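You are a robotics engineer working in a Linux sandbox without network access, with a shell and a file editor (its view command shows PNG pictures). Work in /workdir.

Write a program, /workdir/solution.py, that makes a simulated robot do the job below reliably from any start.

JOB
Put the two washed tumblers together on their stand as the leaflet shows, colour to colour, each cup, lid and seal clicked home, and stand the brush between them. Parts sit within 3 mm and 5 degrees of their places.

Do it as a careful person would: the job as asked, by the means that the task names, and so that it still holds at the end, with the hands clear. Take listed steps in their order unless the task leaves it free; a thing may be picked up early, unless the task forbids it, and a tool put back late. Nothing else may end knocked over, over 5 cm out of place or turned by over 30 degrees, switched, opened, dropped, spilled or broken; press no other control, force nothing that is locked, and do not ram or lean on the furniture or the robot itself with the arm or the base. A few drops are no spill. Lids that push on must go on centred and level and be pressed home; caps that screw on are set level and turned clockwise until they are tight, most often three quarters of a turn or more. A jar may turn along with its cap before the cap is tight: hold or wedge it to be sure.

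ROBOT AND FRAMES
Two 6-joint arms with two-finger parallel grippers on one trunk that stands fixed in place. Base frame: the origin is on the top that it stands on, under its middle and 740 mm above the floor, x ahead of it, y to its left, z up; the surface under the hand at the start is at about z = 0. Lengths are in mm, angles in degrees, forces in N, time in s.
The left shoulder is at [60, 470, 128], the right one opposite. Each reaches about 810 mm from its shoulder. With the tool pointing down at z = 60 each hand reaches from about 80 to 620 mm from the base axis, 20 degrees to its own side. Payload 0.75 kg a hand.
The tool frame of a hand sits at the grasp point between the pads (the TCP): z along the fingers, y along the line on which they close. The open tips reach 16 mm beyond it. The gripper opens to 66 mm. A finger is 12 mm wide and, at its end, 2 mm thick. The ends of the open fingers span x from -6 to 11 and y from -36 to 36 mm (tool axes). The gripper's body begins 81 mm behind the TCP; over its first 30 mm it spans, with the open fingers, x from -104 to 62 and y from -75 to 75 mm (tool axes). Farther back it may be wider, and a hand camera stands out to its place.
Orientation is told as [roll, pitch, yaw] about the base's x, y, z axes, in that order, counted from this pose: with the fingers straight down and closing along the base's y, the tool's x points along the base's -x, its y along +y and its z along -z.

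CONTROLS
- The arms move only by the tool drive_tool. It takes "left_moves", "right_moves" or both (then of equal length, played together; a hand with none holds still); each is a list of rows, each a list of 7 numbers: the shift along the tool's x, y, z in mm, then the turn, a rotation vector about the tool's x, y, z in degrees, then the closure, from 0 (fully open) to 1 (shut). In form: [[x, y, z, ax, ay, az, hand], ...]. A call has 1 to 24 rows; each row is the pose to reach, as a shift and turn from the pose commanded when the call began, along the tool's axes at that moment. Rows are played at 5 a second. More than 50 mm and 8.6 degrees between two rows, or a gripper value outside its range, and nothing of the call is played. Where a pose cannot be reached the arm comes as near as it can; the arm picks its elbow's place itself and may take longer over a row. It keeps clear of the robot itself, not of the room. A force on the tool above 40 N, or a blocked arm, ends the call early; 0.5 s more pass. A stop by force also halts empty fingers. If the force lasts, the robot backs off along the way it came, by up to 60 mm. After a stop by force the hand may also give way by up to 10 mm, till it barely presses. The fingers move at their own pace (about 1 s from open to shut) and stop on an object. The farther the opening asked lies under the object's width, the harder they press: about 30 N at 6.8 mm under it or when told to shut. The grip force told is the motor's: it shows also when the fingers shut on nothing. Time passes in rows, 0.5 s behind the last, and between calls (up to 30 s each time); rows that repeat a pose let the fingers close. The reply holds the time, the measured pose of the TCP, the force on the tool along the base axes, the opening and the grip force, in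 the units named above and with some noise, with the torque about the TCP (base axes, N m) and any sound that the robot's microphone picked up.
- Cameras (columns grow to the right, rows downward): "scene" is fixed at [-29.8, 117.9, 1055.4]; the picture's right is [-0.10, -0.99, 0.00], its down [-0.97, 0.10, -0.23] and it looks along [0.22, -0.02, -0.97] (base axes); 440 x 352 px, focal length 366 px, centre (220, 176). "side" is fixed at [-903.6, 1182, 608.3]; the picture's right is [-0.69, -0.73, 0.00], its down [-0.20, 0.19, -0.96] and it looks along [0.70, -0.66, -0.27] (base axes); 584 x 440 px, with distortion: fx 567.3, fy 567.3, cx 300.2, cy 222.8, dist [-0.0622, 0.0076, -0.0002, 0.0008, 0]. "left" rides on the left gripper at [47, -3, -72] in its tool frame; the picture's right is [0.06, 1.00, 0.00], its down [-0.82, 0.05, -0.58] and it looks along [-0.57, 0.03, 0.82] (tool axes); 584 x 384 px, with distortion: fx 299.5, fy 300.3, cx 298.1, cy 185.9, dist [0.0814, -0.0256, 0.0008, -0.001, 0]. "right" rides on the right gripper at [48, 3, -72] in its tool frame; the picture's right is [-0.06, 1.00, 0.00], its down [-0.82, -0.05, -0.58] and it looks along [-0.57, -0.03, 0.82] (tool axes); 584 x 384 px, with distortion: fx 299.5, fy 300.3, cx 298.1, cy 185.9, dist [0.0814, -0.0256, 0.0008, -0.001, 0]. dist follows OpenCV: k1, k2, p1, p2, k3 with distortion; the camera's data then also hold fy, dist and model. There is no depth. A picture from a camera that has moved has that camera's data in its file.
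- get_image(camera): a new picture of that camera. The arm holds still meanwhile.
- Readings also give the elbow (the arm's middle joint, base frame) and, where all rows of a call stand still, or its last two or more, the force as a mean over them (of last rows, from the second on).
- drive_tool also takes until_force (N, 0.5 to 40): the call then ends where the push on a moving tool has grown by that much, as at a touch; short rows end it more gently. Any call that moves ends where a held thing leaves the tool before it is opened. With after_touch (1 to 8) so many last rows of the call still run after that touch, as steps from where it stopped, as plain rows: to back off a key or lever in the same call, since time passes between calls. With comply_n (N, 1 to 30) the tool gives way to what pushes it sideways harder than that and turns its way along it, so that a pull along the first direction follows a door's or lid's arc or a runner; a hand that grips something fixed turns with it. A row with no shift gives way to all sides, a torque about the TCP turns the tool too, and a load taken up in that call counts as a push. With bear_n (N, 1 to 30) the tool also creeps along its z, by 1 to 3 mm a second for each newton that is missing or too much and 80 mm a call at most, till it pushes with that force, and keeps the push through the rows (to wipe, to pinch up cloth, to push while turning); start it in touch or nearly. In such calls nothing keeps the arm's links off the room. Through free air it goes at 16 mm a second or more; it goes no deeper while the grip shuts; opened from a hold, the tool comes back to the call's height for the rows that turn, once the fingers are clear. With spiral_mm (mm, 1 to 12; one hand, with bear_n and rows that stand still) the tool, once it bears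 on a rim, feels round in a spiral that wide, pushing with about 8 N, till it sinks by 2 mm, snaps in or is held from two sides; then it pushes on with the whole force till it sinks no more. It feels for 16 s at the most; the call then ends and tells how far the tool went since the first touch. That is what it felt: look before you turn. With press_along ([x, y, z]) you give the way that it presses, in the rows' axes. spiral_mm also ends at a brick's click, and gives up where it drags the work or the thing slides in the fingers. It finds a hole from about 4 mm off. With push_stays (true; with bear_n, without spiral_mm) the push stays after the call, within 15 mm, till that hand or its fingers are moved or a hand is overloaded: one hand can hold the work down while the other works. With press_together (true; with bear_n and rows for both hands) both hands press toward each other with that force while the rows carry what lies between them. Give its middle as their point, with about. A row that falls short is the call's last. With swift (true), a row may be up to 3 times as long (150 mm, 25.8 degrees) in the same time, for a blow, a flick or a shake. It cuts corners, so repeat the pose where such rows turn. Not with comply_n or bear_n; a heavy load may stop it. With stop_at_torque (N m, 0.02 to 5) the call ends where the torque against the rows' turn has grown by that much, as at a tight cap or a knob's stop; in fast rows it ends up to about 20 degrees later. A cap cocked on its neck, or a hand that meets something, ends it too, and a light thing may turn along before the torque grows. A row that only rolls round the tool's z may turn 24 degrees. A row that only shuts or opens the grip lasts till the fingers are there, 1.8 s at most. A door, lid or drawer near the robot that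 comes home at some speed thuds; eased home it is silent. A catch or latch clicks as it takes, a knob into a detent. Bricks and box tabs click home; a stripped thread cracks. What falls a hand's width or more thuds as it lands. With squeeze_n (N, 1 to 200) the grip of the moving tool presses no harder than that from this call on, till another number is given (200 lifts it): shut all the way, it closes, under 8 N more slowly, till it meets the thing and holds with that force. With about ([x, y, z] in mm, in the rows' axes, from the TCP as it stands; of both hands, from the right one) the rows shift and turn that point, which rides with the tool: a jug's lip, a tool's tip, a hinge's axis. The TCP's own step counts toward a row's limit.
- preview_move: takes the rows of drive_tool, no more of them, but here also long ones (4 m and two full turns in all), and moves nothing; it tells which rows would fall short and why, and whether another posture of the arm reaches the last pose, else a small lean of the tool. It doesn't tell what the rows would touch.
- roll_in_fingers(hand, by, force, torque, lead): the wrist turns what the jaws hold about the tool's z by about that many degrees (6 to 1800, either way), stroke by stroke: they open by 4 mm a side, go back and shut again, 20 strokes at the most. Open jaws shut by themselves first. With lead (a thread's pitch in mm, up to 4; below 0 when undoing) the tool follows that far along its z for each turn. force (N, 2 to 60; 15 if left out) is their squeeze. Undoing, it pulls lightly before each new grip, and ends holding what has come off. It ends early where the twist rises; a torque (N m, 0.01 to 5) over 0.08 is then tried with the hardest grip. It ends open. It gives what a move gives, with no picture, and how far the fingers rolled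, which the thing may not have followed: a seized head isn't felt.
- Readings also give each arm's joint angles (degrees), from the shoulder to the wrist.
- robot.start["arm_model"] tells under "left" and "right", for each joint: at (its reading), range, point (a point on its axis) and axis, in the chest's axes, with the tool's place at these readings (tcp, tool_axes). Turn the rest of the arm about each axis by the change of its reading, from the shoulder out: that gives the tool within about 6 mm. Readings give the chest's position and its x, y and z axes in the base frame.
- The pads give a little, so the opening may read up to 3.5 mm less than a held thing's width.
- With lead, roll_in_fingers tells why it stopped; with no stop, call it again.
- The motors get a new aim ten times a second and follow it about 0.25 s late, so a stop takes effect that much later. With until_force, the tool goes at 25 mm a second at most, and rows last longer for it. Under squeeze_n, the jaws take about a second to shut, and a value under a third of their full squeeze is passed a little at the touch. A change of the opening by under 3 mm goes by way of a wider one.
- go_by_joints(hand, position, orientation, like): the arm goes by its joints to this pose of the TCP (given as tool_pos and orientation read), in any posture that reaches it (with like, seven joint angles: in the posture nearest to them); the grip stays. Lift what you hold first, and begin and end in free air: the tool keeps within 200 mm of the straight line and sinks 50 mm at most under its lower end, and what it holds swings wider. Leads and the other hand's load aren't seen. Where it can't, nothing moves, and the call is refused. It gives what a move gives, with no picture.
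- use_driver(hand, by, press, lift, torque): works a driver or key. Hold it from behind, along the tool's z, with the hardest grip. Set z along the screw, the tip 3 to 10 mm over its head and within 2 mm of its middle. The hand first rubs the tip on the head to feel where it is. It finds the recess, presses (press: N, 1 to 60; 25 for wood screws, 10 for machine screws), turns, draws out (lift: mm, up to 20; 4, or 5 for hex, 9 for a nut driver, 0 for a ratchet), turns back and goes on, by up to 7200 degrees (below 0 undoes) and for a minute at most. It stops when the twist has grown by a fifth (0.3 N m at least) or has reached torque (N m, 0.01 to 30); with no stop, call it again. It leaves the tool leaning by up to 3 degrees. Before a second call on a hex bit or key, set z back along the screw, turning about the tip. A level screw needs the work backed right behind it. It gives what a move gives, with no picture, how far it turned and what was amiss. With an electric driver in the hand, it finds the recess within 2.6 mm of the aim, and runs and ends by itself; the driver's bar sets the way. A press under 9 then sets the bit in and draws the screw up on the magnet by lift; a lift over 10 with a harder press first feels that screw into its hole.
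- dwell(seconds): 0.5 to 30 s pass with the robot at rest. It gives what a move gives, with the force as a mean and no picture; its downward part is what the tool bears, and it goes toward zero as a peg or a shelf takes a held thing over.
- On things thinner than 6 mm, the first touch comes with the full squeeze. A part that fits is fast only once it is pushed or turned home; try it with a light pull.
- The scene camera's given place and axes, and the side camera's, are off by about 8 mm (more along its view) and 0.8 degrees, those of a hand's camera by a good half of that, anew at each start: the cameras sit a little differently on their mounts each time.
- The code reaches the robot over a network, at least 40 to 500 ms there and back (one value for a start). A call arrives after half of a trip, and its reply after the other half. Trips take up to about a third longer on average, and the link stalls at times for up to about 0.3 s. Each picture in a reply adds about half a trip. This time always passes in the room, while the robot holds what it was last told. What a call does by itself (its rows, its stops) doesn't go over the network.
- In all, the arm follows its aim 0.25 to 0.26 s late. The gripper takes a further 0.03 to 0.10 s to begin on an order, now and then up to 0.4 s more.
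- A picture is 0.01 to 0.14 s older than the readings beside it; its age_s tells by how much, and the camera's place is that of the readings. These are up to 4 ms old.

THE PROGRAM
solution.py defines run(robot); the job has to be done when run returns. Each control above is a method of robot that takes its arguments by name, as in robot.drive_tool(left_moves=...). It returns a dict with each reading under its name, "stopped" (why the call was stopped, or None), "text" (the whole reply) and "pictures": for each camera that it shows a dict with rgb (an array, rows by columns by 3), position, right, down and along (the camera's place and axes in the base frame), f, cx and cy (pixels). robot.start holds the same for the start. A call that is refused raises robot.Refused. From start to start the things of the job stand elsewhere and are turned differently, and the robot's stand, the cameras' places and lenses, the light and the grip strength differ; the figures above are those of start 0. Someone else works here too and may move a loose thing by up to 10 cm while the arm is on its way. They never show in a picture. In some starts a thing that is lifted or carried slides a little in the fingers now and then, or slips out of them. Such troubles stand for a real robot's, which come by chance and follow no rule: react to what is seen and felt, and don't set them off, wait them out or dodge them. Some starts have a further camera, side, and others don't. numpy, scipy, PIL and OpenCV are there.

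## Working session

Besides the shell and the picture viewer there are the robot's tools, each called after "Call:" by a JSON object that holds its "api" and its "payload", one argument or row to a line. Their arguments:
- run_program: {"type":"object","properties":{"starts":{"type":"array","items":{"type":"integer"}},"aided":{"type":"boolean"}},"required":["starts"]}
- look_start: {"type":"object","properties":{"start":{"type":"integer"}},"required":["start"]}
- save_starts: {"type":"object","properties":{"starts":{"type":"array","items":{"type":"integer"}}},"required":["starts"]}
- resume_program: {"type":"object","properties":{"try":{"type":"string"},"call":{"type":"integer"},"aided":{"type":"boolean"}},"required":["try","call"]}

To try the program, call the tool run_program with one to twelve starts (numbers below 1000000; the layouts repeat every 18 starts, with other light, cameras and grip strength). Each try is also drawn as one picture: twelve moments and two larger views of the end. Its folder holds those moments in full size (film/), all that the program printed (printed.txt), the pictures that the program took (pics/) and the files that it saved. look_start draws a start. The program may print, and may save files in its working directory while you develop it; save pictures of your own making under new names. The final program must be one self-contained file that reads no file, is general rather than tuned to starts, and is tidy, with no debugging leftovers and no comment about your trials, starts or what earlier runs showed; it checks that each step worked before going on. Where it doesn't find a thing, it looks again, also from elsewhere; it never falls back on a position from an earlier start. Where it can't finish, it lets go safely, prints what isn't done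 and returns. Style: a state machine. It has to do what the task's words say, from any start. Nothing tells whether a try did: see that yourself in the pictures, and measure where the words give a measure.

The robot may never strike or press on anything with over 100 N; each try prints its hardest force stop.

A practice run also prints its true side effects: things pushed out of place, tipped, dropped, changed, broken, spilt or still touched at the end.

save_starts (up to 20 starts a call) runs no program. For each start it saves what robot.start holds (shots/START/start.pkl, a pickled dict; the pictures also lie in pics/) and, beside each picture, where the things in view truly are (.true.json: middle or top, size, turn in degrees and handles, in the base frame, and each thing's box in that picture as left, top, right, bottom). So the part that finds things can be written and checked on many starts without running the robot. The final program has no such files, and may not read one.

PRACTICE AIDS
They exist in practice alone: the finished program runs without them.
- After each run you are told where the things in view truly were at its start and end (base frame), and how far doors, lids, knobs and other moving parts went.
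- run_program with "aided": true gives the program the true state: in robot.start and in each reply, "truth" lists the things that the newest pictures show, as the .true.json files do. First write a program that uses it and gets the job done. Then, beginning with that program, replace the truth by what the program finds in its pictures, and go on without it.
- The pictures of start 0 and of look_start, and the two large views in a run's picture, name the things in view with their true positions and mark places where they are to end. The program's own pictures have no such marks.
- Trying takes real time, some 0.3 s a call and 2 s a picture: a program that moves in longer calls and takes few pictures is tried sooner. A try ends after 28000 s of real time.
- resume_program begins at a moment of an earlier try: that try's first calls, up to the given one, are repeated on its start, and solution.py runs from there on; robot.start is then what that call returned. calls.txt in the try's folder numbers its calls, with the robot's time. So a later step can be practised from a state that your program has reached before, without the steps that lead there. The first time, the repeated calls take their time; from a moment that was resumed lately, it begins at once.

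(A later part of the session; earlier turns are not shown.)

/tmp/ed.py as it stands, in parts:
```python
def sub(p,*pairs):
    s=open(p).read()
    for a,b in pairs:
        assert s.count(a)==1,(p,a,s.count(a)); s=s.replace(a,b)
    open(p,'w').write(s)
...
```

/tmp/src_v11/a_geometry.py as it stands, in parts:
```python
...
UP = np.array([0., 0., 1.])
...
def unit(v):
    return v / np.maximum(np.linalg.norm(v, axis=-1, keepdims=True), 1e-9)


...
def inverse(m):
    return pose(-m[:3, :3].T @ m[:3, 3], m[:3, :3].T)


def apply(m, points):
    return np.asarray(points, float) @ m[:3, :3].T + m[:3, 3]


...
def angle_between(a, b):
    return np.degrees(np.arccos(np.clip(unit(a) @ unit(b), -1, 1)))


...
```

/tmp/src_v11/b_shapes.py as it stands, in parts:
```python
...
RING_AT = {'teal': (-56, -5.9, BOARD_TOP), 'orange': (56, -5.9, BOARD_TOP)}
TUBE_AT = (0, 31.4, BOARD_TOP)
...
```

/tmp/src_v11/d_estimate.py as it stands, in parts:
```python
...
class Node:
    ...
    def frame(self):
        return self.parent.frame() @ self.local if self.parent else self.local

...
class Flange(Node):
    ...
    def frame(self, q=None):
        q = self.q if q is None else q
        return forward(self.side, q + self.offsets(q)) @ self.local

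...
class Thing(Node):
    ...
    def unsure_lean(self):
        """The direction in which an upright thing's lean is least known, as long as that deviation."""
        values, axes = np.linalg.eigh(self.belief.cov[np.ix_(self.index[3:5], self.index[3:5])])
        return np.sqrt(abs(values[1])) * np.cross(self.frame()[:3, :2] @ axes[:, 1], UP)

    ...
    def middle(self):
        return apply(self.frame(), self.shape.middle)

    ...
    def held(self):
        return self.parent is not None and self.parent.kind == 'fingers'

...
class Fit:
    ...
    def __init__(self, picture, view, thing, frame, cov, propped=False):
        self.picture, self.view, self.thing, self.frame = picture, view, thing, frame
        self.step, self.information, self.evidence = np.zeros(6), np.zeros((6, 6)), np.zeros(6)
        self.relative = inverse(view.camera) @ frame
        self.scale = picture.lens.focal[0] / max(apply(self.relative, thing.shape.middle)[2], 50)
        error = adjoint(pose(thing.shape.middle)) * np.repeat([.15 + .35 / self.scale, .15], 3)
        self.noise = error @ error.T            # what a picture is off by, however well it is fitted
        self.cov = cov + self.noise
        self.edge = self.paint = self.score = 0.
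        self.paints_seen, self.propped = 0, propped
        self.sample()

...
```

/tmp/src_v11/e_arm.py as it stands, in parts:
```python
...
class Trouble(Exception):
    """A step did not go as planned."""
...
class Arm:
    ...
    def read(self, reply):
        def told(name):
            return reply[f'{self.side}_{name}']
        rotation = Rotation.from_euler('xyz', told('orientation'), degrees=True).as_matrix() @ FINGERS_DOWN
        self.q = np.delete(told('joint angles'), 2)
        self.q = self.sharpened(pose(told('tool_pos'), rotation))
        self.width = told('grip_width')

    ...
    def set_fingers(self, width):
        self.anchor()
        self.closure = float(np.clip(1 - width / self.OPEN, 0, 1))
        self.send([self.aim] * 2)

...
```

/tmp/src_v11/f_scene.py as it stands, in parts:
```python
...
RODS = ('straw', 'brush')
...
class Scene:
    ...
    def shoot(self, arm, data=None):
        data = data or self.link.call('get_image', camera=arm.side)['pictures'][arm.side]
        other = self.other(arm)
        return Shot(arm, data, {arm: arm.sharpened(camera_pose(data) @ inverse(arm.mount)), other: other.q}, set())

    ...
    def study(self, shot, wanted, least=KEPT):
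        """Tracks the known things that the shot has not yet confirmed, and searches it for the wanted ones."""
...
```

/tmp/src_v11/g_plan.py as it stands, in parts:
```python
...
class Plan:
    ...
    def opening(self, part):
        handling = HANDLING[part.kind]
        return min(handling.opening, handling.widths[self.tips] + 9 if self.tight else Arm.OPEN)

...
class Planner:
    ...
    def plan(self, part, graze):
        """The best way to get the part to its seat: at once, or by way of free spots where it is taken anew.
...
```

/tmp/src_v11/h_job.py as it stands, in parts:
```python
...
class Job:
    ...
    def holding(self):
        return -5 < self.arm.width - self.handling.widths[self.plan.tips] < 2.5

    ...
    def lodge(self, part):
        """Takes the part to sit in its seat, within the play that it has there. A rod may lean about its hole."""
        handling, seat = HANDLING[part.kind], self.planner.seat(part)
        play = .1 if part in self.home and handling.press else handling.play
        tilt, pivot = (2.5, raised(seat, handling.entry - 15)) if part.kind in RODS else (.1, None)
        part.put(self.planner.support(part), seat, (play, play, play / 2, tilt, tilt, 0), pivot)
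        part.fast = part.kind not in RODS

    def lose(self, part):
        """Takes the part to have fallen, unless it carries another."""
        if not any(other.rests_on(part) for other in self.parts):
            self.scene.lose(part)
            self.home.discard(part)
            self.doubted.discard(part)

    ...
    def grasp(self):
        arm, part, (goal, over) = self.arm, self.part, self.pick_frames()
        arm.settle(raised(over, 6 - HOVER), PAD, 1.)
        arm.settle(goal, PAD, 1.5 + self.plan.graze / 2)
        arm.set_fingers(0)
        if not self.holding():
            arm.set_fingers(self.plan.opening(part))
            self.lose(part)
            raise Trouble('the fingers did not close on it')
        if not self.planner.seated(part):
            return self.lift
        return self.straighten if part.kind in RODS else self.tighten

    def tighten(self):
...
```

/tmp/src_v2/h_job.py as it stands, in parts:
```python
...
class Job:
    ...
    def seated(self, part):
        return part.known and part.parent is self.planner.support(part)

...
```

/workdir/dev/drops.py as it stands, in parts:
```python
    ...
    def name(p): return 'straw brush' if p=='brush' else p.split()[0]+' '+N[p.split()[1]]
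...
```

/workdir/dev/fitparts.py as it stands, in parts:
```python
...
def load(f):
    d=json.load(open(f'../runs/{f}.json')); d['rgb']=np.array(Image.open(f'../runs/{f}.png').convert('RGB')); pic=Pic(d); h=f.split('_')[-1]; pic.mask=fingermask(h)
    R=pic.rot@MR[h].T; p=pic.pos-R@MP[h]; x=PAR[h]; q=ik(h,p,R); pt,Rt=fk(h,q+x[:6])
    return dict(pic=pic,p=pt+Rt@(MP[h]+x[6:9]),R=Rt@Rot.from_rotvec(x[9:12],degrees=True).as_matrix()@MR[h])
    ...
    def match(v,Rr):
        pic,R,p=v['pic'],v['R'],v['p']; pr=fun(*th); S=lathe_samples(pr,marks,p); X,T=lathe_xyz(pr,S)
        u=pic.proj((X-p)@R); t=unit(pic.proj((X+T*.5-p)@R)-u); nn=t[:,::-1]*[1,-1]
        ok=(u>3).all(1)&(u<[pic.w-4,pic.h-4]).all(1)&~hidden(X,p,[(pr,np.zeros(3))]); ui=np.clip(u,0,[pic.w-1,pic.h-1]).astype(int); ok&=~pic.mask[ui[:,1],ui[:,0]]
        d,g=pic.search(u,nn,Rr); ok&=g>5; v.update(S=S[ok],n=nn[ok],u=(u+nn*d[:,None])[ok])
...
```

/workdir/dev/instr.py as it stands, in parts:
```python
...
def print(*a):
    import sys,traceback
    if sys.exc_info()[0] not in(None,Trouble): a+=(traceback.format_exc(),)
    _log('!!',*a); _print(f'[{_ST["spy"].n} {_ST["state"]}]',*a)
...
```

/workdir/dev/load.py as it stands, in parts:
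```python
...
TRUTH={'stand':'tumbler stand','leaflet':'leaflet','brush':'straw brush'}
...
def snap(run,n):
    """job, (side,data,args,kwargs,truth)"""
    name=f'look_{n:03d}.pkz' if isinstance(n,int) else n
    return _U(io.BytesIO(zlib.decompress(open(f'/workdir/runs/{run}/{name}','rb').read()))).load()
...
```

```bash
cd /workdir && cat > dev/estoff.py <<'E'
"""estimated end offsets of boots, seals and rods in the stand's frame"""
exec(open('/workdir/dev/load.py').read())
for run in sys.argv[1:]:
    job,_=snap(run.split('/')[-1],'end.pkz'); sc=job.scene; out=[]
    for p in job.parts:
        if p.kind in('boot','seal')+RODS:
            e=apply(inverse(sc.stand.frame()),p.middle())[:2]-(RING_AT[p.colour] if p.colour else TUBE_AT)[:2]
            out.append(f'{p.colour[:1]}{p.kind[:3]} ({e[0]:4.1f},{e[1]:4.1f})'+(f'|{np.hypot(*e):.1f}|' if p.kind in RODS else ''))
    print(run[-8:],' '.join(out))
E
OMP_NUM_THREADS=1 python3 dev/estoff.py runs/034_* runs/030_*; grep -n "RING_AT\s*=\|TUBE_AT\s*=" src/*.py; cat src/b_shapes.py | sed -n 110,200p
```

```text
start120 tboo (-0.4,-0.4) oboo (-0.4, 0.3) tsea (-0.5,-0.3) osea (-0.6, 0.3) tstr (-0.4,-0.0)|0.4| ostr (-1.7,-0.2)|1.7| bru (-0.6,-0.5)|0.8|
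start121 tboo (-0.4, 0.3) oboo (-0.2,-0.3) tsea (-0.3, 0.0) osea (-0.3,-0.7) tstr (-0.2,-0.2)|0.2| ostr (-0.5,-0.2)|0.5| bru (-0.2, 0.3)|0.3|
start122 tboo ( 0.3,-0.6) oboo (-0.1, 0.5) tsea ( 0.3,-0.6) osea (-0.2, 0.6) tstr ( 0.2,-0.5)|0.6| ostr ( 0.6, 1.5)|1.6| bru ( 0.4,-0.8)|0.9|
start123 tboo ( 0.3, 0.0) oboo (-0.4, 0.3) tsea ( 0.7, 0.4) osea (-0.3, 0.6) tstr ( 1.2,-0.4)|1.3| ostr ( 0.1,-0.0)|0.1| bru (-0.0,-0.5)|0.5|
start124 tboo (-0.6, 0.1) oboo ( 0.4,-0.5) tsea (-0.5, 0.2) osea ( 0.3,-0.6) tstr (-0.5, 0.4)|0.6| ostr ( 1.2,-0.4)|1.3| bru ( 0.1,-0.1)|0.2|
start125 tboo ( 0.1, 0.6) oboo ( 0.8, 0.5) tsea ( 0.2, 0.8) osea ( 1.0, 0.7) tstr ( 0.3, 0.7)|0.8| ostr ( 0.6, 1.2)|1.3| bru (-0.3, 0.6)|0.6|
start126 tboo (-0.1, 0.1) oboo ( 0.0, 0.2) tsea (-0.1,-0.2) osea (-0.2,-0.1) tstr (-0.5,-0.5)|0.7| ostr ( 0.1,-0.8)|0.8| bru (-0.0, 0.4)|0.4|
start127 tboo (-0.1, 0.8) oboo (-0.2, 0.1) tsea (-0.1, 0.5) osea (-0.3,-0.3) tstr (-0.3, 0.7)|0.8| ostr ( 0.5,-0.3)|0.6| bru ( 0.6,-0.7)|0.9|
start128 tboo (-0.1, 0.6) oboo (-0.7, 0.5) tsea (-0.0, 0.2) osea (-0.9, 0.1) tstr ( 0.5, 0.5)|0.7| ostr (-1.5,-0.2)|1.5| bru (-0.6,-1.2)|1.3|
start129 tboo ( 0.1, 0.4) oboo (-0.3, 0.3) tsea (-0.0, 0.1) osea (-0.5,-0.1) tstr (-0.9, 0.1)|0.9| ostr ( 0.4,-0.7)|0.9| bru (-0.2, 0.4)|0.5|
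start130 tboo (-0.2,-0.2) oboo ( 0.4, 0.3) tsea (-0.2,-0.2) osea ( 0.3, 0.3) tstr ( 0.5, 0.0)|0.5| ostr (-0.5, 0.0)|0.5| bru (-0.0,-0.5)|0.5|
start131 tboo (-1.3,-0.3) oboo ( 1.1, 0.4) tsea (-1.3,-0.4) osea ( 1.2, 0.3) tstr (-0.8,-0.7)|1.0| ostr ( 0.5, 0.1)|0.5| bru ( 0.3, 0.2)|0.4|
_start84 tboo ( 0.2,-0.6) oboo ( 0.7, 0.2) tsea ( 0.2,-0.5) osea ( 0.7, 0.3) tstr ( 0.6, 0.2)|0.7| ostr ( 0.3, 0.9)|1.0| bru ( 0.5, 0.1)|0.5|
_start85 tboo ( 0.4,-0.6) oboo (-0.1, 0.9) tsea ( 0.5,-0.9) osea (-0.2, 0.7) tstr (-0.3,-0.9)|1.0| ostr (-0.9, 0.3)|1.0| bru ( 0.6,-0.8)|1.0|
_start86 tboo ( 0.6, 0.2) oboo ( 0.8,-0.2) tsea ( 0.5, 0.4) osea ( 0.6,-0.1) tstr ( 0.0, 0.9)|0.9| ostr ( 1.6,-0.2)|1.6| bru (-0.3,-1.5)|1.5|
_start87 tboo (-0.8,-0.2) oboo (-0.6,-0.8) tsea (-0.5, 0.2) osea (-0.4,-0.4) tstr (-0.6, 0.7)|0.9| ostr (-0.5,-0.7)|0.9| bru ( 1.3, 0.3)|1.3|
_start88 tboo ( 0.6,-0.3) oboo (-0.6, 0.7) tsea ( 0.9,-0.1) osea (-0.6, 0.7) tstr ( 1.2, 0.3)|1.2| ostr ( 0.0, 0.6)|0.6| bru ( 0.0,-0.6)|0.6|
_start89 tboo (-0.2,-0.4) oboo ( 0.9, 0.6) tsea (-0.0,-0.3) osea ( 1.1, 0.6) tstr (-1.1,-0.4)|1.2| ostr ( 1.6, 1.4)|2.1| bru ( 0.5, 1.3)|1.4|
_start90 tboo (-0.9, 0.5) oboo ( 0.4, 0.3) tsea (-1.1, 0.3) osea ( 0.2, 0.1) tstr (-0.6, 0.6)|0.9| ostr ( 0.2, 0.4)|0.4| bru ( 0.4, 0.4)|0.6|
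_start91 tboo (-0.7,-0.1) oboo (-0.3, 0.3) tsea (-0.8,-0.4) osea (-0.4,-0.1) tstr (-1.1,-1.0)|1.5| ostr (-1.1,-0.1)|1.1| bru (-1.0,-0.1)|1.0|
_start92 tboo ( 0.2,-0.1) oboo ( 0.1, 0.6) tsea ( 0.1,-0.4) osea (-0.1, 0.4) tstr ( 0.4, 0.2)|0.5| ostr ( 0.2, 1.0)|1.0| bru ( 0.4,-0.2)|0.4|
_start93 tboo (-0.5,-0.8) oboo ( 0.2, 0.3) tsea (-0.5,-1.0) osea (-0.0, 0.1) tstr (-1.5,-1.2)|1.9| ostr (-0.4, 0.6)|0.7| bru (-0.2,-0.8)|0.8|
_start94 tboo (-0.4,-0.2) oboo ( 0.2,-0.6) tsea (-0.5,-0.2) osea ( 0.1,-0.7) tstr (-0.8, 0.8)|1.1| ostr (-0.1, 0.0)|0.1| bru (-0.7,-1.0)|1.2|
_start95 tboo ( 0.4,-0.1) oboo (-0.1, 0.4) tsea ( 0.5,-0.1) osea (-0.1, 0.4) tstr ( 0.3, 0.5)|0.6| ostr (-0.4, 0.3)|0.5| bru ( 0.3, 0.2)|0.3|
src/b_shapes.py:120:RING_AT = {'teal': (-56, -5.9, BOARD_TOP), 'orange': (56, -5.9, BOARD_TOP)}
src/b_shapes.py:121:TUBE_AT = (0, 31.4, BOARD_TOP)
    def patches(self, eye):
        found = [p for piece in self.pieces for p in piece.patches(eye)]
        return (np.vstack([np.zeros((0, 3))] + [points for points, _, _ in found]),
                np.array([PAINTS.index(paint) for points, paint, _ in found for _ in points], int),
                np.concatenate([np.zeros(0)] + [area for _, _, area in found]))


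PAINTS = 'topwnld'                  # teal, orange, pale orange, wood, neutral, lighter or darker than all round
COLOURS = ('teal', 'orange')
BOARD, BOARD_TOP = np.array([100., 48.]), 12.      # half the board's length and width, and its height
RING_AT = {'teal': (-56, -5.9, BOARD_TOP), 'orange': (56, -5.9, BOARD_TOP)}
TUBE_AT = (0, 31.4, BOARD_TOP)
OUTLINES = {
    'ring': ([(30.55, 0), (35.4, 0), (35.4, 12.4), (32.45, 12.4), (30.55, 10.5)], '.ccc.', (0, 1)),
    'boot': ([(0, 0), (27.9, 0), (29.4, 2.4), (29.5, 30), (27.05, 30), (25.7, 4.3), (0, 4.3)], 'c.c.cc.', (3, 4)),
    'cup': ([(0, 0), (22.4, 0), (24.6, 2.3), (24.6, 25), (26, 45), (28.1, 65), (29, 80), (28.9, 96.5),
             (28.9, 105), (26.7, 105), (20, 4), (0, 4)], 'c.ccccc.....', (7,)),
    'lid': ([(0, 10), (9.1, 10), (9.1, 0), (23.3, 0), (25.1, 2.2), (25.1, 8.65), (29.4, 8.65), (29.4, 19.55),
             (27.95, 21.9), (10.7, 21.9), (9.1, 20.4), (9.1, 11), (0, 11)], '..c..cc.c....', (2, 10)),
    'seal': ([(0, 9), (4.85, 9), (4.85, 0), (7.4, 0), (8.4, 1.7), (8.4, 7.85), (13.4, 7.85), (13.4, 16.7), (12, 19),
              (7.05, 19), (4.85, 15.8), (4.85, 10), (0, 10)], '..c..cc.c....', (2, 9)),
    'straw': ([(0, 0), (4, 0), (4, 170), (0, 170)], '.c..', ()),
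    'brush': ([(0, 0), (3.4, 0), (4.8, 2), (4.8, 112), (2.1, 115.7), (0, 115.7)], '..n...', ()),
    'bristles': ([(0, 134.3), (1, 134.3), (4.3, 137), (4.3, 172), (1, 174.3), (0, 174.3)], '..n...', ()),
}
RESTS = {'stand': (0,), 'boot': (0, 90, 180), 'cup': (0, 87, 180), 'lid': (0, 90, 180), 'seal': (0, 51, 90, 180),
         'straw': (90,), 'brush': (90,)}        # the tilts at which a thing can rest on the table


def paint_of(kind, colour):
    return 'p' if colour == 'orange' and kind in ('boot', 'seal') else colour[:1] or 'l'


def turned(kind, colour='', at=(0, 0, 0)):
    outline, paints, marked = OUTLINES[kind]
    return Turned(outline, paints.replace('c', paint_of(kind, colour)), marked, at)


def part_shape(kind, colour):
    if kind == 'brush':
        return Shape(turned(kind), turned('bristles'), ends=[('d', 134.5, -1), ('d', 174, 1)])
    return Shape(turned(kind, colour), ends=[(colour[0], 0, -1), (colour[0], 170, 1)] if kind == 'straw' else ())


def stand_shape():
    corners = [(*BOARD * side, BOARD_TOP - .5) for side in ((-1, -1), (1, -1), (1, 1), (-1, 1))]
    wood = [(x, y, BOARD_TOP + .3) for x in (-88, -57, -20, 20, 57, 88) for y in (-43, -6, 40)
            if y != -6 or abs(x) == 57]
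    board = Flat(list(zip(corners, np.roll(corners, 1, 0))), 'w', wood, 90)
    tube = Turned([(6.2, 0), (10.2, 0), (10.2, 45.8), (6.2, 45.8)], '.w..', (3,), TUBE_AT)
    return Shape(board, tube, *(turned('ring', colour, RING_AT[colour]) for colour in COLOURS))


def finger_shape(width):
    """The edges of the two fingers that their own camera sees."""
    lines = np.array([[(-15.9, 3.9, -23), (-1.65, -.1, 15.8)], [(-1.65, -.1, 15.8), (8.4, -.07, 15.8)],
                      [(8.4, 1.3, 15.8), (16, 19, -23)]]) + [0, width / 2, 0]
    return Shape(Flat(np.vstack([lines, lines * [1, -1, 1]])))


def slab(near, far):
    """Corners of a block between two cross-sections, each (x from, x to, y from, y to, z)."""
    return np.array([(x, y, s[4]) for s in (near, far) for x in s[:2] for y in s[2:4]], float)


def hand_blocks(width):
    """The hand as blocks in the tool frame: four for the fingers, then carriage, rail, camera, bracket, wrist."""
    half = width / 2
    finger = [slab((-1.7, 8.4, 0, 1.5, 15.8), (-16, 16, 3.9, 19, -23)) + [0, half, 0],
              slab((-16, 16, 3.9, 19, -23), (-27, 25, 6, 24, -46)) + [0, half, 0]]
    return finger + [f * [1, -1, 1] for f in finger] + [
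        slab((-28, 33, -half - 26, half + 26, -44), (-28, 33, -half - 32, half + 32, -72)),
        slab((-27, 27, -75, 75, -72), (-27, 27, -75, 75, -102)),
        slab((27, 62, -16, 16, -66), (27, 62, -16, 16, -100)),
        slab((-104, -27, -24, 24, -81), (-104, -27, -24, 24, -128)),
        slab((-35, 35, -42, 42, -102), (-35, 35, -42, 42, -230))]


@functools.lru_cache
def hand_points(width):
    """Points over the hand's surface, and the berth that each should keep from things."""
    points = []
    for block in hand_blocks(width):
        corners = block.reshape(2, 2, 2, 3)
        spacing = 30 if block[0, 2] < -100 else 16
        shares = [np.linspace(0, 1, int(np.abs(np.diff(corners, axis=i)).max() / spacing) + 2) for i in range(3)]
        blend = np.einsum('ia,jb,kc,abcx->ijkx', *(np.c_[1 - s, s] for s in shares), corners)
        outer = np.ones(blend.shape[:3], bool)
        outer[1:-1, 1:-1, 1:-1] = False
        points.append(blend[outer])
    points = np.vstack(points)
```

```bash
cd /workdir && awk '/t885\] gauge brush/{f=1} f' runs/034_start131/log.txt | grep -v "^      #" | sed -e 's/ sta:[^ ]*//; s/ [to]\(boo\|cup\|lid\|sea\):[^ ]*//g' | cut -c1-200 | head -70; cat dev/tilts.py; cat dev/leantest.py | head -60
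```

```text
  [469 t885] gauge brush  LEAN bru 4.0+-1.1 true 4
    look 113 right 0.4s tstr:93[-1,3,0] ostr:88[0,4,0] bru:98[0,3,0]
  [473 t896] prepare brush  LEAN bru 3.9+-0.2 true 4
  [473 t896] approach brush right lean 40 tips 152 cost 1 spot None
    look 114 right 0.2s bru:92[0,3,0]
  [476 t908] grasp brush 
  [480 t915] straighten brush 
  [484 t920] insert brush est [ 0.16 -0.13  6.1 ] axis [ 0.1  -0.37] true [0, -1, 6]
  [486 t923] release brush est [1.37 1.85 0.06] axis [-0.32 -1.06] true [0, 0, 0]
  [489 t928] check brush 
    look 115 left 0.4s tstr:94[-1,3,0] ostr:97[0,4,0] bru:100[-2,0,0]
    look 116 right 0.2s bru:62[-2,0,0]
  [491 t928] gauge brush  LEAN bru 3.1+-0.5 true 0
  [491 t928] prepare brush  LEAN bru 3.1+-0.5 true 0
  [491 t928] approach brush right lean 40 tips 152 cost 1 spot None
    look 117 right 0.2s 
  [493 t935] grasp brush 
  [496 t942] straighten brush 
  [497 t943] insert brush est [ 0.21 -0.19  5.84] axis [-0.1   0.06] true [0, 4, 6]
  [499 t946] release brush est [1.16 3.3  0.26] axis [-0.15 -0.51] true [0, 4, 0]
  [502 t951] check brush 
    look 118 left 0.4s tstr:100[-1,3,0] ostr:100[0,4,0] bru:99[-1,-1,0]
    look 119 right 0.2s 
  [504 t951] gauge brush  LEAN bru 0.7+-0.5 true 4
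  [504 t951] choose brush true [0, 4, 0] home True doubted [] LEAN bru 0.7+-0.5 true 4
  [504 t951] inspect brush 
    look 120 left 0.4s tstr:100[-1,2,0] ostr:97[0,4,0] bru:99[-1,-1,0]
    look 121 right 0.4s ostr:89[0,4,0] bru:83[0,4,1]
  [508 t961] choose brush true [0, 4, 0] home False doubted [] LEAN bru 2.8+-0.9 true 4
  [508 t961] check brush 
    look 122 left 0.3s tstr:97[-1,2,0] ostr:100[0,4,0] bru:99[0,4,1]
    look 123 right 0.3s ostr:89[0,4,0] bru:85[0,4,1]
  [510 t961] gauge brush  LEAN bru 2.6+-0.4 true 4
  [510 t961] prepare brush  LEAN bru 2.6+-0.4 true 4
  [511 t972] approach brush right lean 55 tips 152 cost 1 spot None
    look 124 right 0.2s ostr:95[0,4,0]
  [515 t982] grasp brush 
  [523 t995] straighten brush 
  [525 t998] insert brush est [ 0.28 -0.31  5.5 ] axis [-0.1   0.11] true [0, 0, 5]
  [527 t1000] release brush est [0.73 1.38 0.71] axis [-0.4  -0.02] true [0, 1, 0]
  [530 t1006] check brush 
    look 125 left 0.2s 
    look 126 right 0.2s ostr:89[0,4,0]
    look 127 left 0.4s tstr:93[-1,2,0] ostr:97[0,4,1] bru:90[0,2,0]
  [534 t1012] gauge brush  LEAN bru 0.7+-1.2 true 0
    look 128 right 0.4s tstr:91[-1,3,0] ostr:88[0,4,1] bru:94[0,2,0]
  [537 t1018] choose brush true [0, 1, 0] home True doubted [] LEAN bru 0.4+-0.2 true 0
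  [537 t1018] inspect brush 
    look 129 left 0.4s tstr:100[-1,2,0] ostr:97[0,4,0] bru:92[0,2,0]
    look 130 right 0.4s tstr:95[-1,2,0] ostr:94[0,4,0] bru:76[0,2,0]
  [540 t1027] finish brush  LEAN tstr 0.4+-1.8 true 0 ostr 1.0+-0.6 true 179 bru 0.2+-0.6 true 0
!! All parts are in their places.
!! cpu 129 clock 1036.2 looks 130


# ======== dev stress: leaning rods ========
_release,_plain_run=Job.release,run
_S={'tilted':set()}
def _stress_release(s):
    part=s.part
    if part.kind in RODS and s.plan.spot is None and part not in _S['tilted']:
        _S['tilted'].add(part); foot=(s.arm.frame()@part.local)[:3,3]; pivot=foot+UP*(120 if part.kind=='straw' else 22)
        axis=turn(2,_S['rng'].uniform(0,360))[:,0]; _log('  DEVTILT')
        s.arm.glide(pose(pivot+UP)@step_pose(np.r_[0,0,0,axis*_S['rng'].uniform(3,4.5)])@pose(-pivot)@s.arm.frame())
    return _release(s)
_stress_release.__name__='release'
Job.release=_stress_release
def run(robot):
    _S['rng']=np.random.default_rng(int(abs(sum(robot.start['right_tool_pos'])*1000))); _plain_run(robot)
exec(open('/workdir/dev/load.py').read())
L=pickle.load(open('/tmp/ls.pkl','rb')); G={}
for r,n,s,name,t in L: G.setdefault((r,n,s),[]).append((name,t))
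keys=[k for i,k in enumerate(G) if max(t for _,t in G[k])>=2 or k[2]=='inspect' or (k[1]//2)%3==0]
HOLE={'brush':23.,'straw':113.}
def measure(job,arm,pic,p,variant):
    sc=job.scene; seat=job.planner.seat(p); sup=job.planner.support(p); piv=seat@pose(UP*HOLE[p.kind])
    if variant==0: p.put(sup,seat,(1,1,.5,1,1,0)); starts=[seat]
    elif variant==1: p.put(sup,seat,(.7,.7,.5,2.5,2.5,0),piv); starts=[seat]
    else:
        p.put(sup,seat,(.7,.7,.5,2.,2.,0),piv)
        starts=[seat]+[piv@pose(rotation=turn(2,a)@turn(1,3.5)@turn(2,-a))@inverse(piv)@seat for a in range(0,360,60)]
    view=sc.view(arm); fits=[sc.fit(arm,pic,view,p,f) for f in starts]
    if not fits[0].usable or fits[0].shown<.2: return None
    fit=max((f.solve() for f in fits),key=lambda f:f.score)
    sight=unit((p.middle()-arm.camera.frame()[:3,3])*[1,1,0]); ax=np.degrees((inverse(seat)@fit.result())[:3,2]); ax=seat[:3,:3]@ax
    return round(fit.score,2),round(float(ax@np.cross(UP,sight)),2),round(float(ax@sight),2),round(bearing(sight)),round(fit.scale,2),round(fit.shown,2)
out=[]
for r,n,s in keys[int(sys.argv[1])::2]:
    job,(side,data,_,_,truth)=snap(r,n); reshape(job); sc=job.scene; arm=sc.arms[side]; shot=sc.shoot(arm,data)
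    rods=[p for p in job.parts if p.name in dict(G[r,n,s])]; shot.seen|=set(rods)
    sc.study(shot,()); pic=sc.recall(shot)
    for p in rods: out.append((r,n,s,p.name,dict(G[r,n,s])[p.name],side,p is job.part and side==job.arm.side and s=='check',[measure(job,arm,pic,p,v) for v in range(3)]))
pickle.dump(out,open(f'/tmp/lt{sys.argv[1]}.pkl','wb')); print(len(out))
```

```bash
cd /workdir
python3 - <<'E'
exec(open('/workdir/dev/ed.py').read())
sub('/workdir/src/d_estimate.py',
("""        self.noise = error @ error.T            # what a picture is off by, however well it is fitted
""","""        if thing.kind in RODS and thing.parent is not None and not thing.held():
            sight = unit(inverse(self.relative)[:3, 3] * [1, 1, 0])     # a rod's lean along it hardly shows
            error = np.c_[error, np.r_[4 * sight, 0, 0, 0], np.r_[0, 0, 0, 4 * np.cross(UP, sight)]]
        self.noise = error @ error.T            # what a picture is off by, however well it is fitted
"""))
sub('/workdir/src/h_job.py',
("""        if not self.holding():
            arm.set_fingers(self.plan.opening(part))
            self.lose(part)
            raise Trouble('the fingers did not close on it')
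""","""        if not self.holding():
            arm.set_fingers(self.plan.opening(part))
            if part.kind in RODS and self.planner.seated(part):
                self.lodge(part)
            else:
                self.lose(part)
            raise Trouble('the fingers did not close on it')
"""))
E
cat dev/r108.py | head -50; cat dev/rods.py; cat dev/leanset.py
```

```text
exec(open('/workdir/dev/load.py').read())
def pic(n):
    d=json.load(open(f'/workdir/runs/031_start108/pics/{n}.json')); d['rgb']=cv2.imread(f'/workdir/runs/031_start108/pics/{n}.png')[...,::-1].copy(); return d
def setq(side,d):
    a=sc.arms[side]; tool=camera_pose(d)@inverse(a.mount); a.q=backward(side,tool); a.q=a.sharpened(tool)
for seed in range(int(sys.argv[1]),int(sys.argv[2])):
    job,_=snap('033_start108',94); sc=job.scene; br=sc.parts['brush','']
    w,V=np.linalg.eigh(sc.belief.cov); ch=V@(np.sqrt(np.maximum(w,0))*np.random.default_rng(seed).normal(size=len(w)))
    for node in sc.belief.nodes: node.correct(ch)
    job.lodge(br); setq('right',pic('433_right')); out=[]
    for n in ('432_left','433_right','434_left','437_right'):
        side=n.split('_')[1]; d=pic(n); setq(side,d); arm=sc.arms[side]
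        if n=='437_right': arm.width=66.
        f=sc.study(sc.shoot(arm,d),sc.things).get(br)
        out.append(f"{f.score if f else 0:.2f}:{angle_between(br.frame()[:3,2],UP):.1f}")
    print(seed,*out,np.degrees(br.frame()[:2,2]),flush=True)
"""true tilt/offset of each rod through its last insertion and release"""
import sys,re
for f in sys.argv[1:]:
    L=open(f).read().split('\n')
    for i,l in enumerate(L):
        m=re.search(r'\] release (brush|\w+ straw) est (\[.*?\]) axis (\[.*?\]) true (\[.*?\])',l)
        if not m: continue
        before=[re.search(r' t(\d+) rel',x) for x in L[i-4:i]]; before=[b[1] for b in before if b]
        after=[re.search(r'true \[.*?\] t(\d+)',x) for x in L[i+1:i+4]]; after=[b[1] for b in after if b]
        nxt=next((x for x in L[i:] if '] choose' in x or '] prepare' in x),'')
        print(f.split('/')[1],m[1],'est',m[2],'axis',m[3],'true',m[4],'tilt before',','.join(before),'after',','.join(after),'|',re.sub(r'.*\] (choose|prepare)',r'\1',nxt)[:48])
"""index of looks with standing rods: run, look, state, rod, true tilt"""
exec(open('/workdir/dev/load.py').read())
import re
out=[]
for run in sys.argv[2:]:
    run=run.split('/')[-1]; state=''; started=False; looks=[]
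    for l in open(f'/workdir/runs/{run}/log.txt'):
        m=re.match(r'  \[\d+ t\d+\] (\w+) (.*)',l)
        if m: state=m[1]; started|=(state=='release' and 'straw' in m[2])
        m=re.match(r'    look (\d+)',l)
        if m and started and state in('check','inspect'): looks.append((int(m[1]),state))
    for n,state in looks:
        try: job,(side,data,_,_,truth)=snap(run,n)
        except Exception as e: print(run,n,e); continue
        for p in job.parts:
            if p.kind in RODS and p.known and p.parent is job.planner.support(p) and TRUTH[p.name] in truth and (state=='inspect' or p is job.part):
                t=truth[TRUTH[p.name]]['tilt']; out.append((run,n,state,p.name,min(t,180-t)))
pickle.dump(out,open(sys.argv[1],'wb')); print(len(out))
```

```bash
cd /workdir && cat > dev/leanseq.py <<'E'
"""replays the looks from each rod release to the next decision; lean estimate against truth"""
exec(open('/workdir/dev/load.py').read())
import re
for run in sys.argv[1:]:
    run=run.split('/')[-1]; seqs=[]; cur=None
    for l in open(f'/workdir/runs/{run}/log.txt'):
        m=re.match(r'  \[\d+ t\d+\] (\w+) (.*)',l)
        if m:
            if m[1]=='check' and ('brush' in m[2] or 'straw' in m[2]): cur=[]; seqs.append(cur)
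            elif m[1]!='gauge': cur=None
        m=re.match(r'    look (\d+)',l)
        if m and cur is not None: cur.append(int(m[1]))
    for seq in seqs:
        if not seq: continue
        job,_=snap(run,seq[0]); sc=job.scene; p=job.part; out=[]
        if not job.planner.seated(p): continue
        for n in seq:
            j2,(side,data,_,_,truth)=snap(run,n)
            for s in sc.arms:
                a,b=sc.arms[s],j2.scene.arms[s]; a.q,a.width=b.q,b.width
            f=sc.study(sc.shoot(sc.arms[side],data),sc.things).get(p)
            if TRUTH[p.name] in truth: t=truth[TRUTH[p.name]]; ts=truth.get('tumbler stand')
            e=(p.middle()-sc.stand.middle())[:2]-(np.array(t['centre'])-ts['centre'])[:2]
            out.append(f"{angle_between(p.frame()[:3,2],UP):.1f}+-{np.linalg.norm(p.unsure_lean()):.1f}({np.hypot(*e):.1f})" if f else '-')
        print(run[4:],p.name[:8],'true',t['tilt'],*out,flush=True)
E
(OMP_NUM_THREADS=1 python3 dev/leanseq.py runs/034_start12[0-5] > /tmp/a.txt 2>&1 &  OMP_NUM_THREADS=1 python3 dev/leanseq.py runs/034_start12[6-9] runs/034_start13? > /tmp/b.txt 2>&1; wait); cat /tmp/a.txt /tmp/b.txt | grep -v "straw\|teal\|orange"; cat /tmp/a.txt /tmp/b.txt | grep "teal\|orange" | awk '{print $1,$2,$5,$NF}' | column -c 200
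```

```text
start120 brush true 4 4.0+-2.3(0.5) - 3.9+-0.3(0.5)
start120 brush true 0 1.0+-2.3(0.8) - 0.5+-0.2(0.7)
start121 brush true 4 3.3+-2.1(2.6) - 4.2+-0.2(1.3)
start121 brush true 0 0.3+-2.1(1.2) - 0.3+-0.2(0.9)
start122 brush true 3 3.1+-2.2(1.9) - 3.2+-0.3(1.1)
start122 brush true 0 0.5+-2.2(1.2) - 0.4+-0.2(0.4)
start123 brush true 4 2.1+-2.3(3.8) 4.4+-0.3(0.3)
start123 brush true 0 0.2+-2.2(1.3) - 0.2+-0.2(0.8)
start124 brush true 4 3.8+-2.2(3.8) -
start124 brush true 4 - - 3.0+-2.2(2.7) 3.6+-0.3(0.9)
start124 brush true 0 - - 0.6+-2.3(0.7) 0.4+-0.2(0.2)
start125 brush true 3 0.5+-2.3(3.9) - 3.5+-0.2(0.6)
start125 brush true 0 - - 0.4+-2.3(0.6) 0.4+-0.3(0.4)
start126 brush true 0 0.2+-2.2(1.6) - 0.2+-0.3(1.1)
start127 brush true 0 0.2+-2.2(1.5) - 0.2+-0.2(1.5)
start128 brush true 4 2.2+-2.1(3.1) - 4.1+-0.2(0.3)
start128 brush true 0 0.3+-2.1(0.8) - 0.1+-0.2(0.8)
start129 brush true 4 3.9+-2.3(1.0) - 3.9+-0.2(0.3)
start129 brush true 3 3.6+-2.3(0.3) - 3.6+-0.2(0.4)
start129 brush true 0 0.3+-2.2(0.7) - 0.1+-0.2(0.3)
start130 brush true 4 3.2+-2.1(1.6) 3.5+-0.3(0.6)
start130 brush true 0 0.8+-2.2(1.2) - 0.9+-0.2(0.9)
start131 brush true 4 4.2+-2.2(0.9) - 3.9+-0.2(0.6)
start131 brush true 0 0.1+-2.2(1.0) 0.2+-1.9(1.0)
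start131 brush true 4 0.7+-2.2(3.7) -
start131 brush true 4 2.4+-0.6(1.7) 2.4+-0.5(1.7)
start131 brush true 0 - - 0.5+-2.3(0.4) 0.4+-0.2(0.0)bash: column: command not found
```

```bash
cd /workdir && cat /tmp/a.txt /tmp/b.txt | grep "teal\|orange" | awk '{printf "%s %s %s %s | ", substr($1,6),substr($2,1,1),$5,$NF; if (NR%4==0) print ""}'; echo; sed -n 1,40p src/a_geometry.py; cat dev/build.sh
```

```text
120 t 3 3.3+-0.4(1.0) | 120 t 0 0.2+-0.4(0.5) | 120 o 1 1.1+-0.4(0.3) | 121 t 3 2.3+-0.4(0.6) | 
121 t 0 0.3+-0.4(1.1) | 121 o 3 2.7+-0.4(1.1) | 121 o 0 0.5+-0.4(1.7) | 122 t 3 3.2+-0.4(0.3) | 
122 t 0 0.2+-0.4(0.9) | 122 o 5 4.5+-0.5(0.3) | 122 o 1 1.1+-0.5(0.7) | 123 t 3 3.0+-0.4(0.7) | 
123 t 1 0.7+-0.4(1.2) | 123 o 2 2.6+-0.4(0.5) | 123 o 0 0.0+-0.4(0.4) | 124 t 5 4.5+-0.4(0.5) | 
124 t 0 0.6+-0.4(1.2) | 124 o 2 2.5+-0.4(0.6) | 124 o 0 0.1+-0.4(0.4) | 125 t 4 4.0+-0.4(0.8) | 
125 t 0 0.3+-0.4(1.1) | 125 o 2 2.4+-0.4(0.9) | 125 o 0 0.3+-0.4(0.5) | 126 t 3 2.7+-0.4(1.2) | 
126 t 0 0.7+-0.5(0.7) | 126 o 4 4.2+-0.4(0.9) | 126 o 0 0.0+-0.4(0.7) | 127 t 3 2.9+-0.4(0.8) | 
127 t 1 0.5+-0.4(1.3) | 127 o 4 3.7+-0.4(0.5) | 127 o 1 0.9+-0.4(0.8) | 128 t 4 3.4+-0.5(1.0) | 
128 t 1 0.4+-0.5(0.8) | 128 o 3 2.9+-0.5(1.6) | 128 o 1 1.3+-0.6(1.8) | 129 t 5 4.8+-0.4(0.3) | 
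129 t 0 0.4+-0.5(0.4) | 129 o 1 1.3+-0.5(0.2) | 130 t 3 3.5+-0.4(0.7) | 130 t 0 0.3+-0.4(0.3) | 
130 o 2 2.4+-0.4(0.7) | 130 o 1 0.6+-0.4(0.6) | 131 t 5 5.5+-0.4(0.3) | 131 t 0 0.4+-0.4(0.7) | 
131 o 179 0.9+-0.6(1.6) | 
"""Puts two tumblers together on their stand, colour to colour, and stands the brush between them.

The hands' cameras find the things by fitting their outlines, and one Kalman filter follows the things and the
errors of the soft arms. The class Job is the state machine. For each part, in the leaflet's order, it goes through
    choose, prepare, approach, grasp, lift, carry, aim, insert, release, check
with the other hand watching. A part that is gone leads to search or hunt, one that has not clicked to tighten,
a rod (straw or brush) to gauge and, if it leans, to straighten, and any trouble to recover.
Lengths are in mm, angles in degrees, forces in N.
"""
import contextlib
import copy
import functools
import itertools
import re
from dataclasses import dataclass, replace

import cv2
import numpy as np
from scipy.sparse.csgraph import dijkstra
from scipy.spatial.distance import cdist
from scipy.spatial.transform import Rotation

# ---------------------------------------------------------------- geometry

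UP = np.array([0., 0., 1.])
FINGERS_DOWN = np.diag([-1., 1., -1.])


def unit(v):
    return v / np.maximum(np.linalg.norm(v, axis=-1, keepdims=True), 1e-9)


def turn(axis, degrees):
    """Rotation matrix about coordinate axis 0, 1 or 2."""
    c, s = np.cos(np.radians(degrees)), np.sin(np.radians(degrees))
    i, j = (axis + 1) % 3, (axis + 2) % 3
    m = np.eye(3)
    m[i, i], m[i, j], m[j, i], m[j, j] = c, -s, s, c
    return m

#!/bin/bash
# build.sh [dev [stress]]
cd /workdir; cat src/*.py > solution.py; if [ "$1" = dev ]; then cat dev/instr.py >> solution.py; fi; if [ -n "$2" ]; then cat dev/$2.py >> solution.py; fi; python3 -m py_compile solution.py && wc -l solution.py
```

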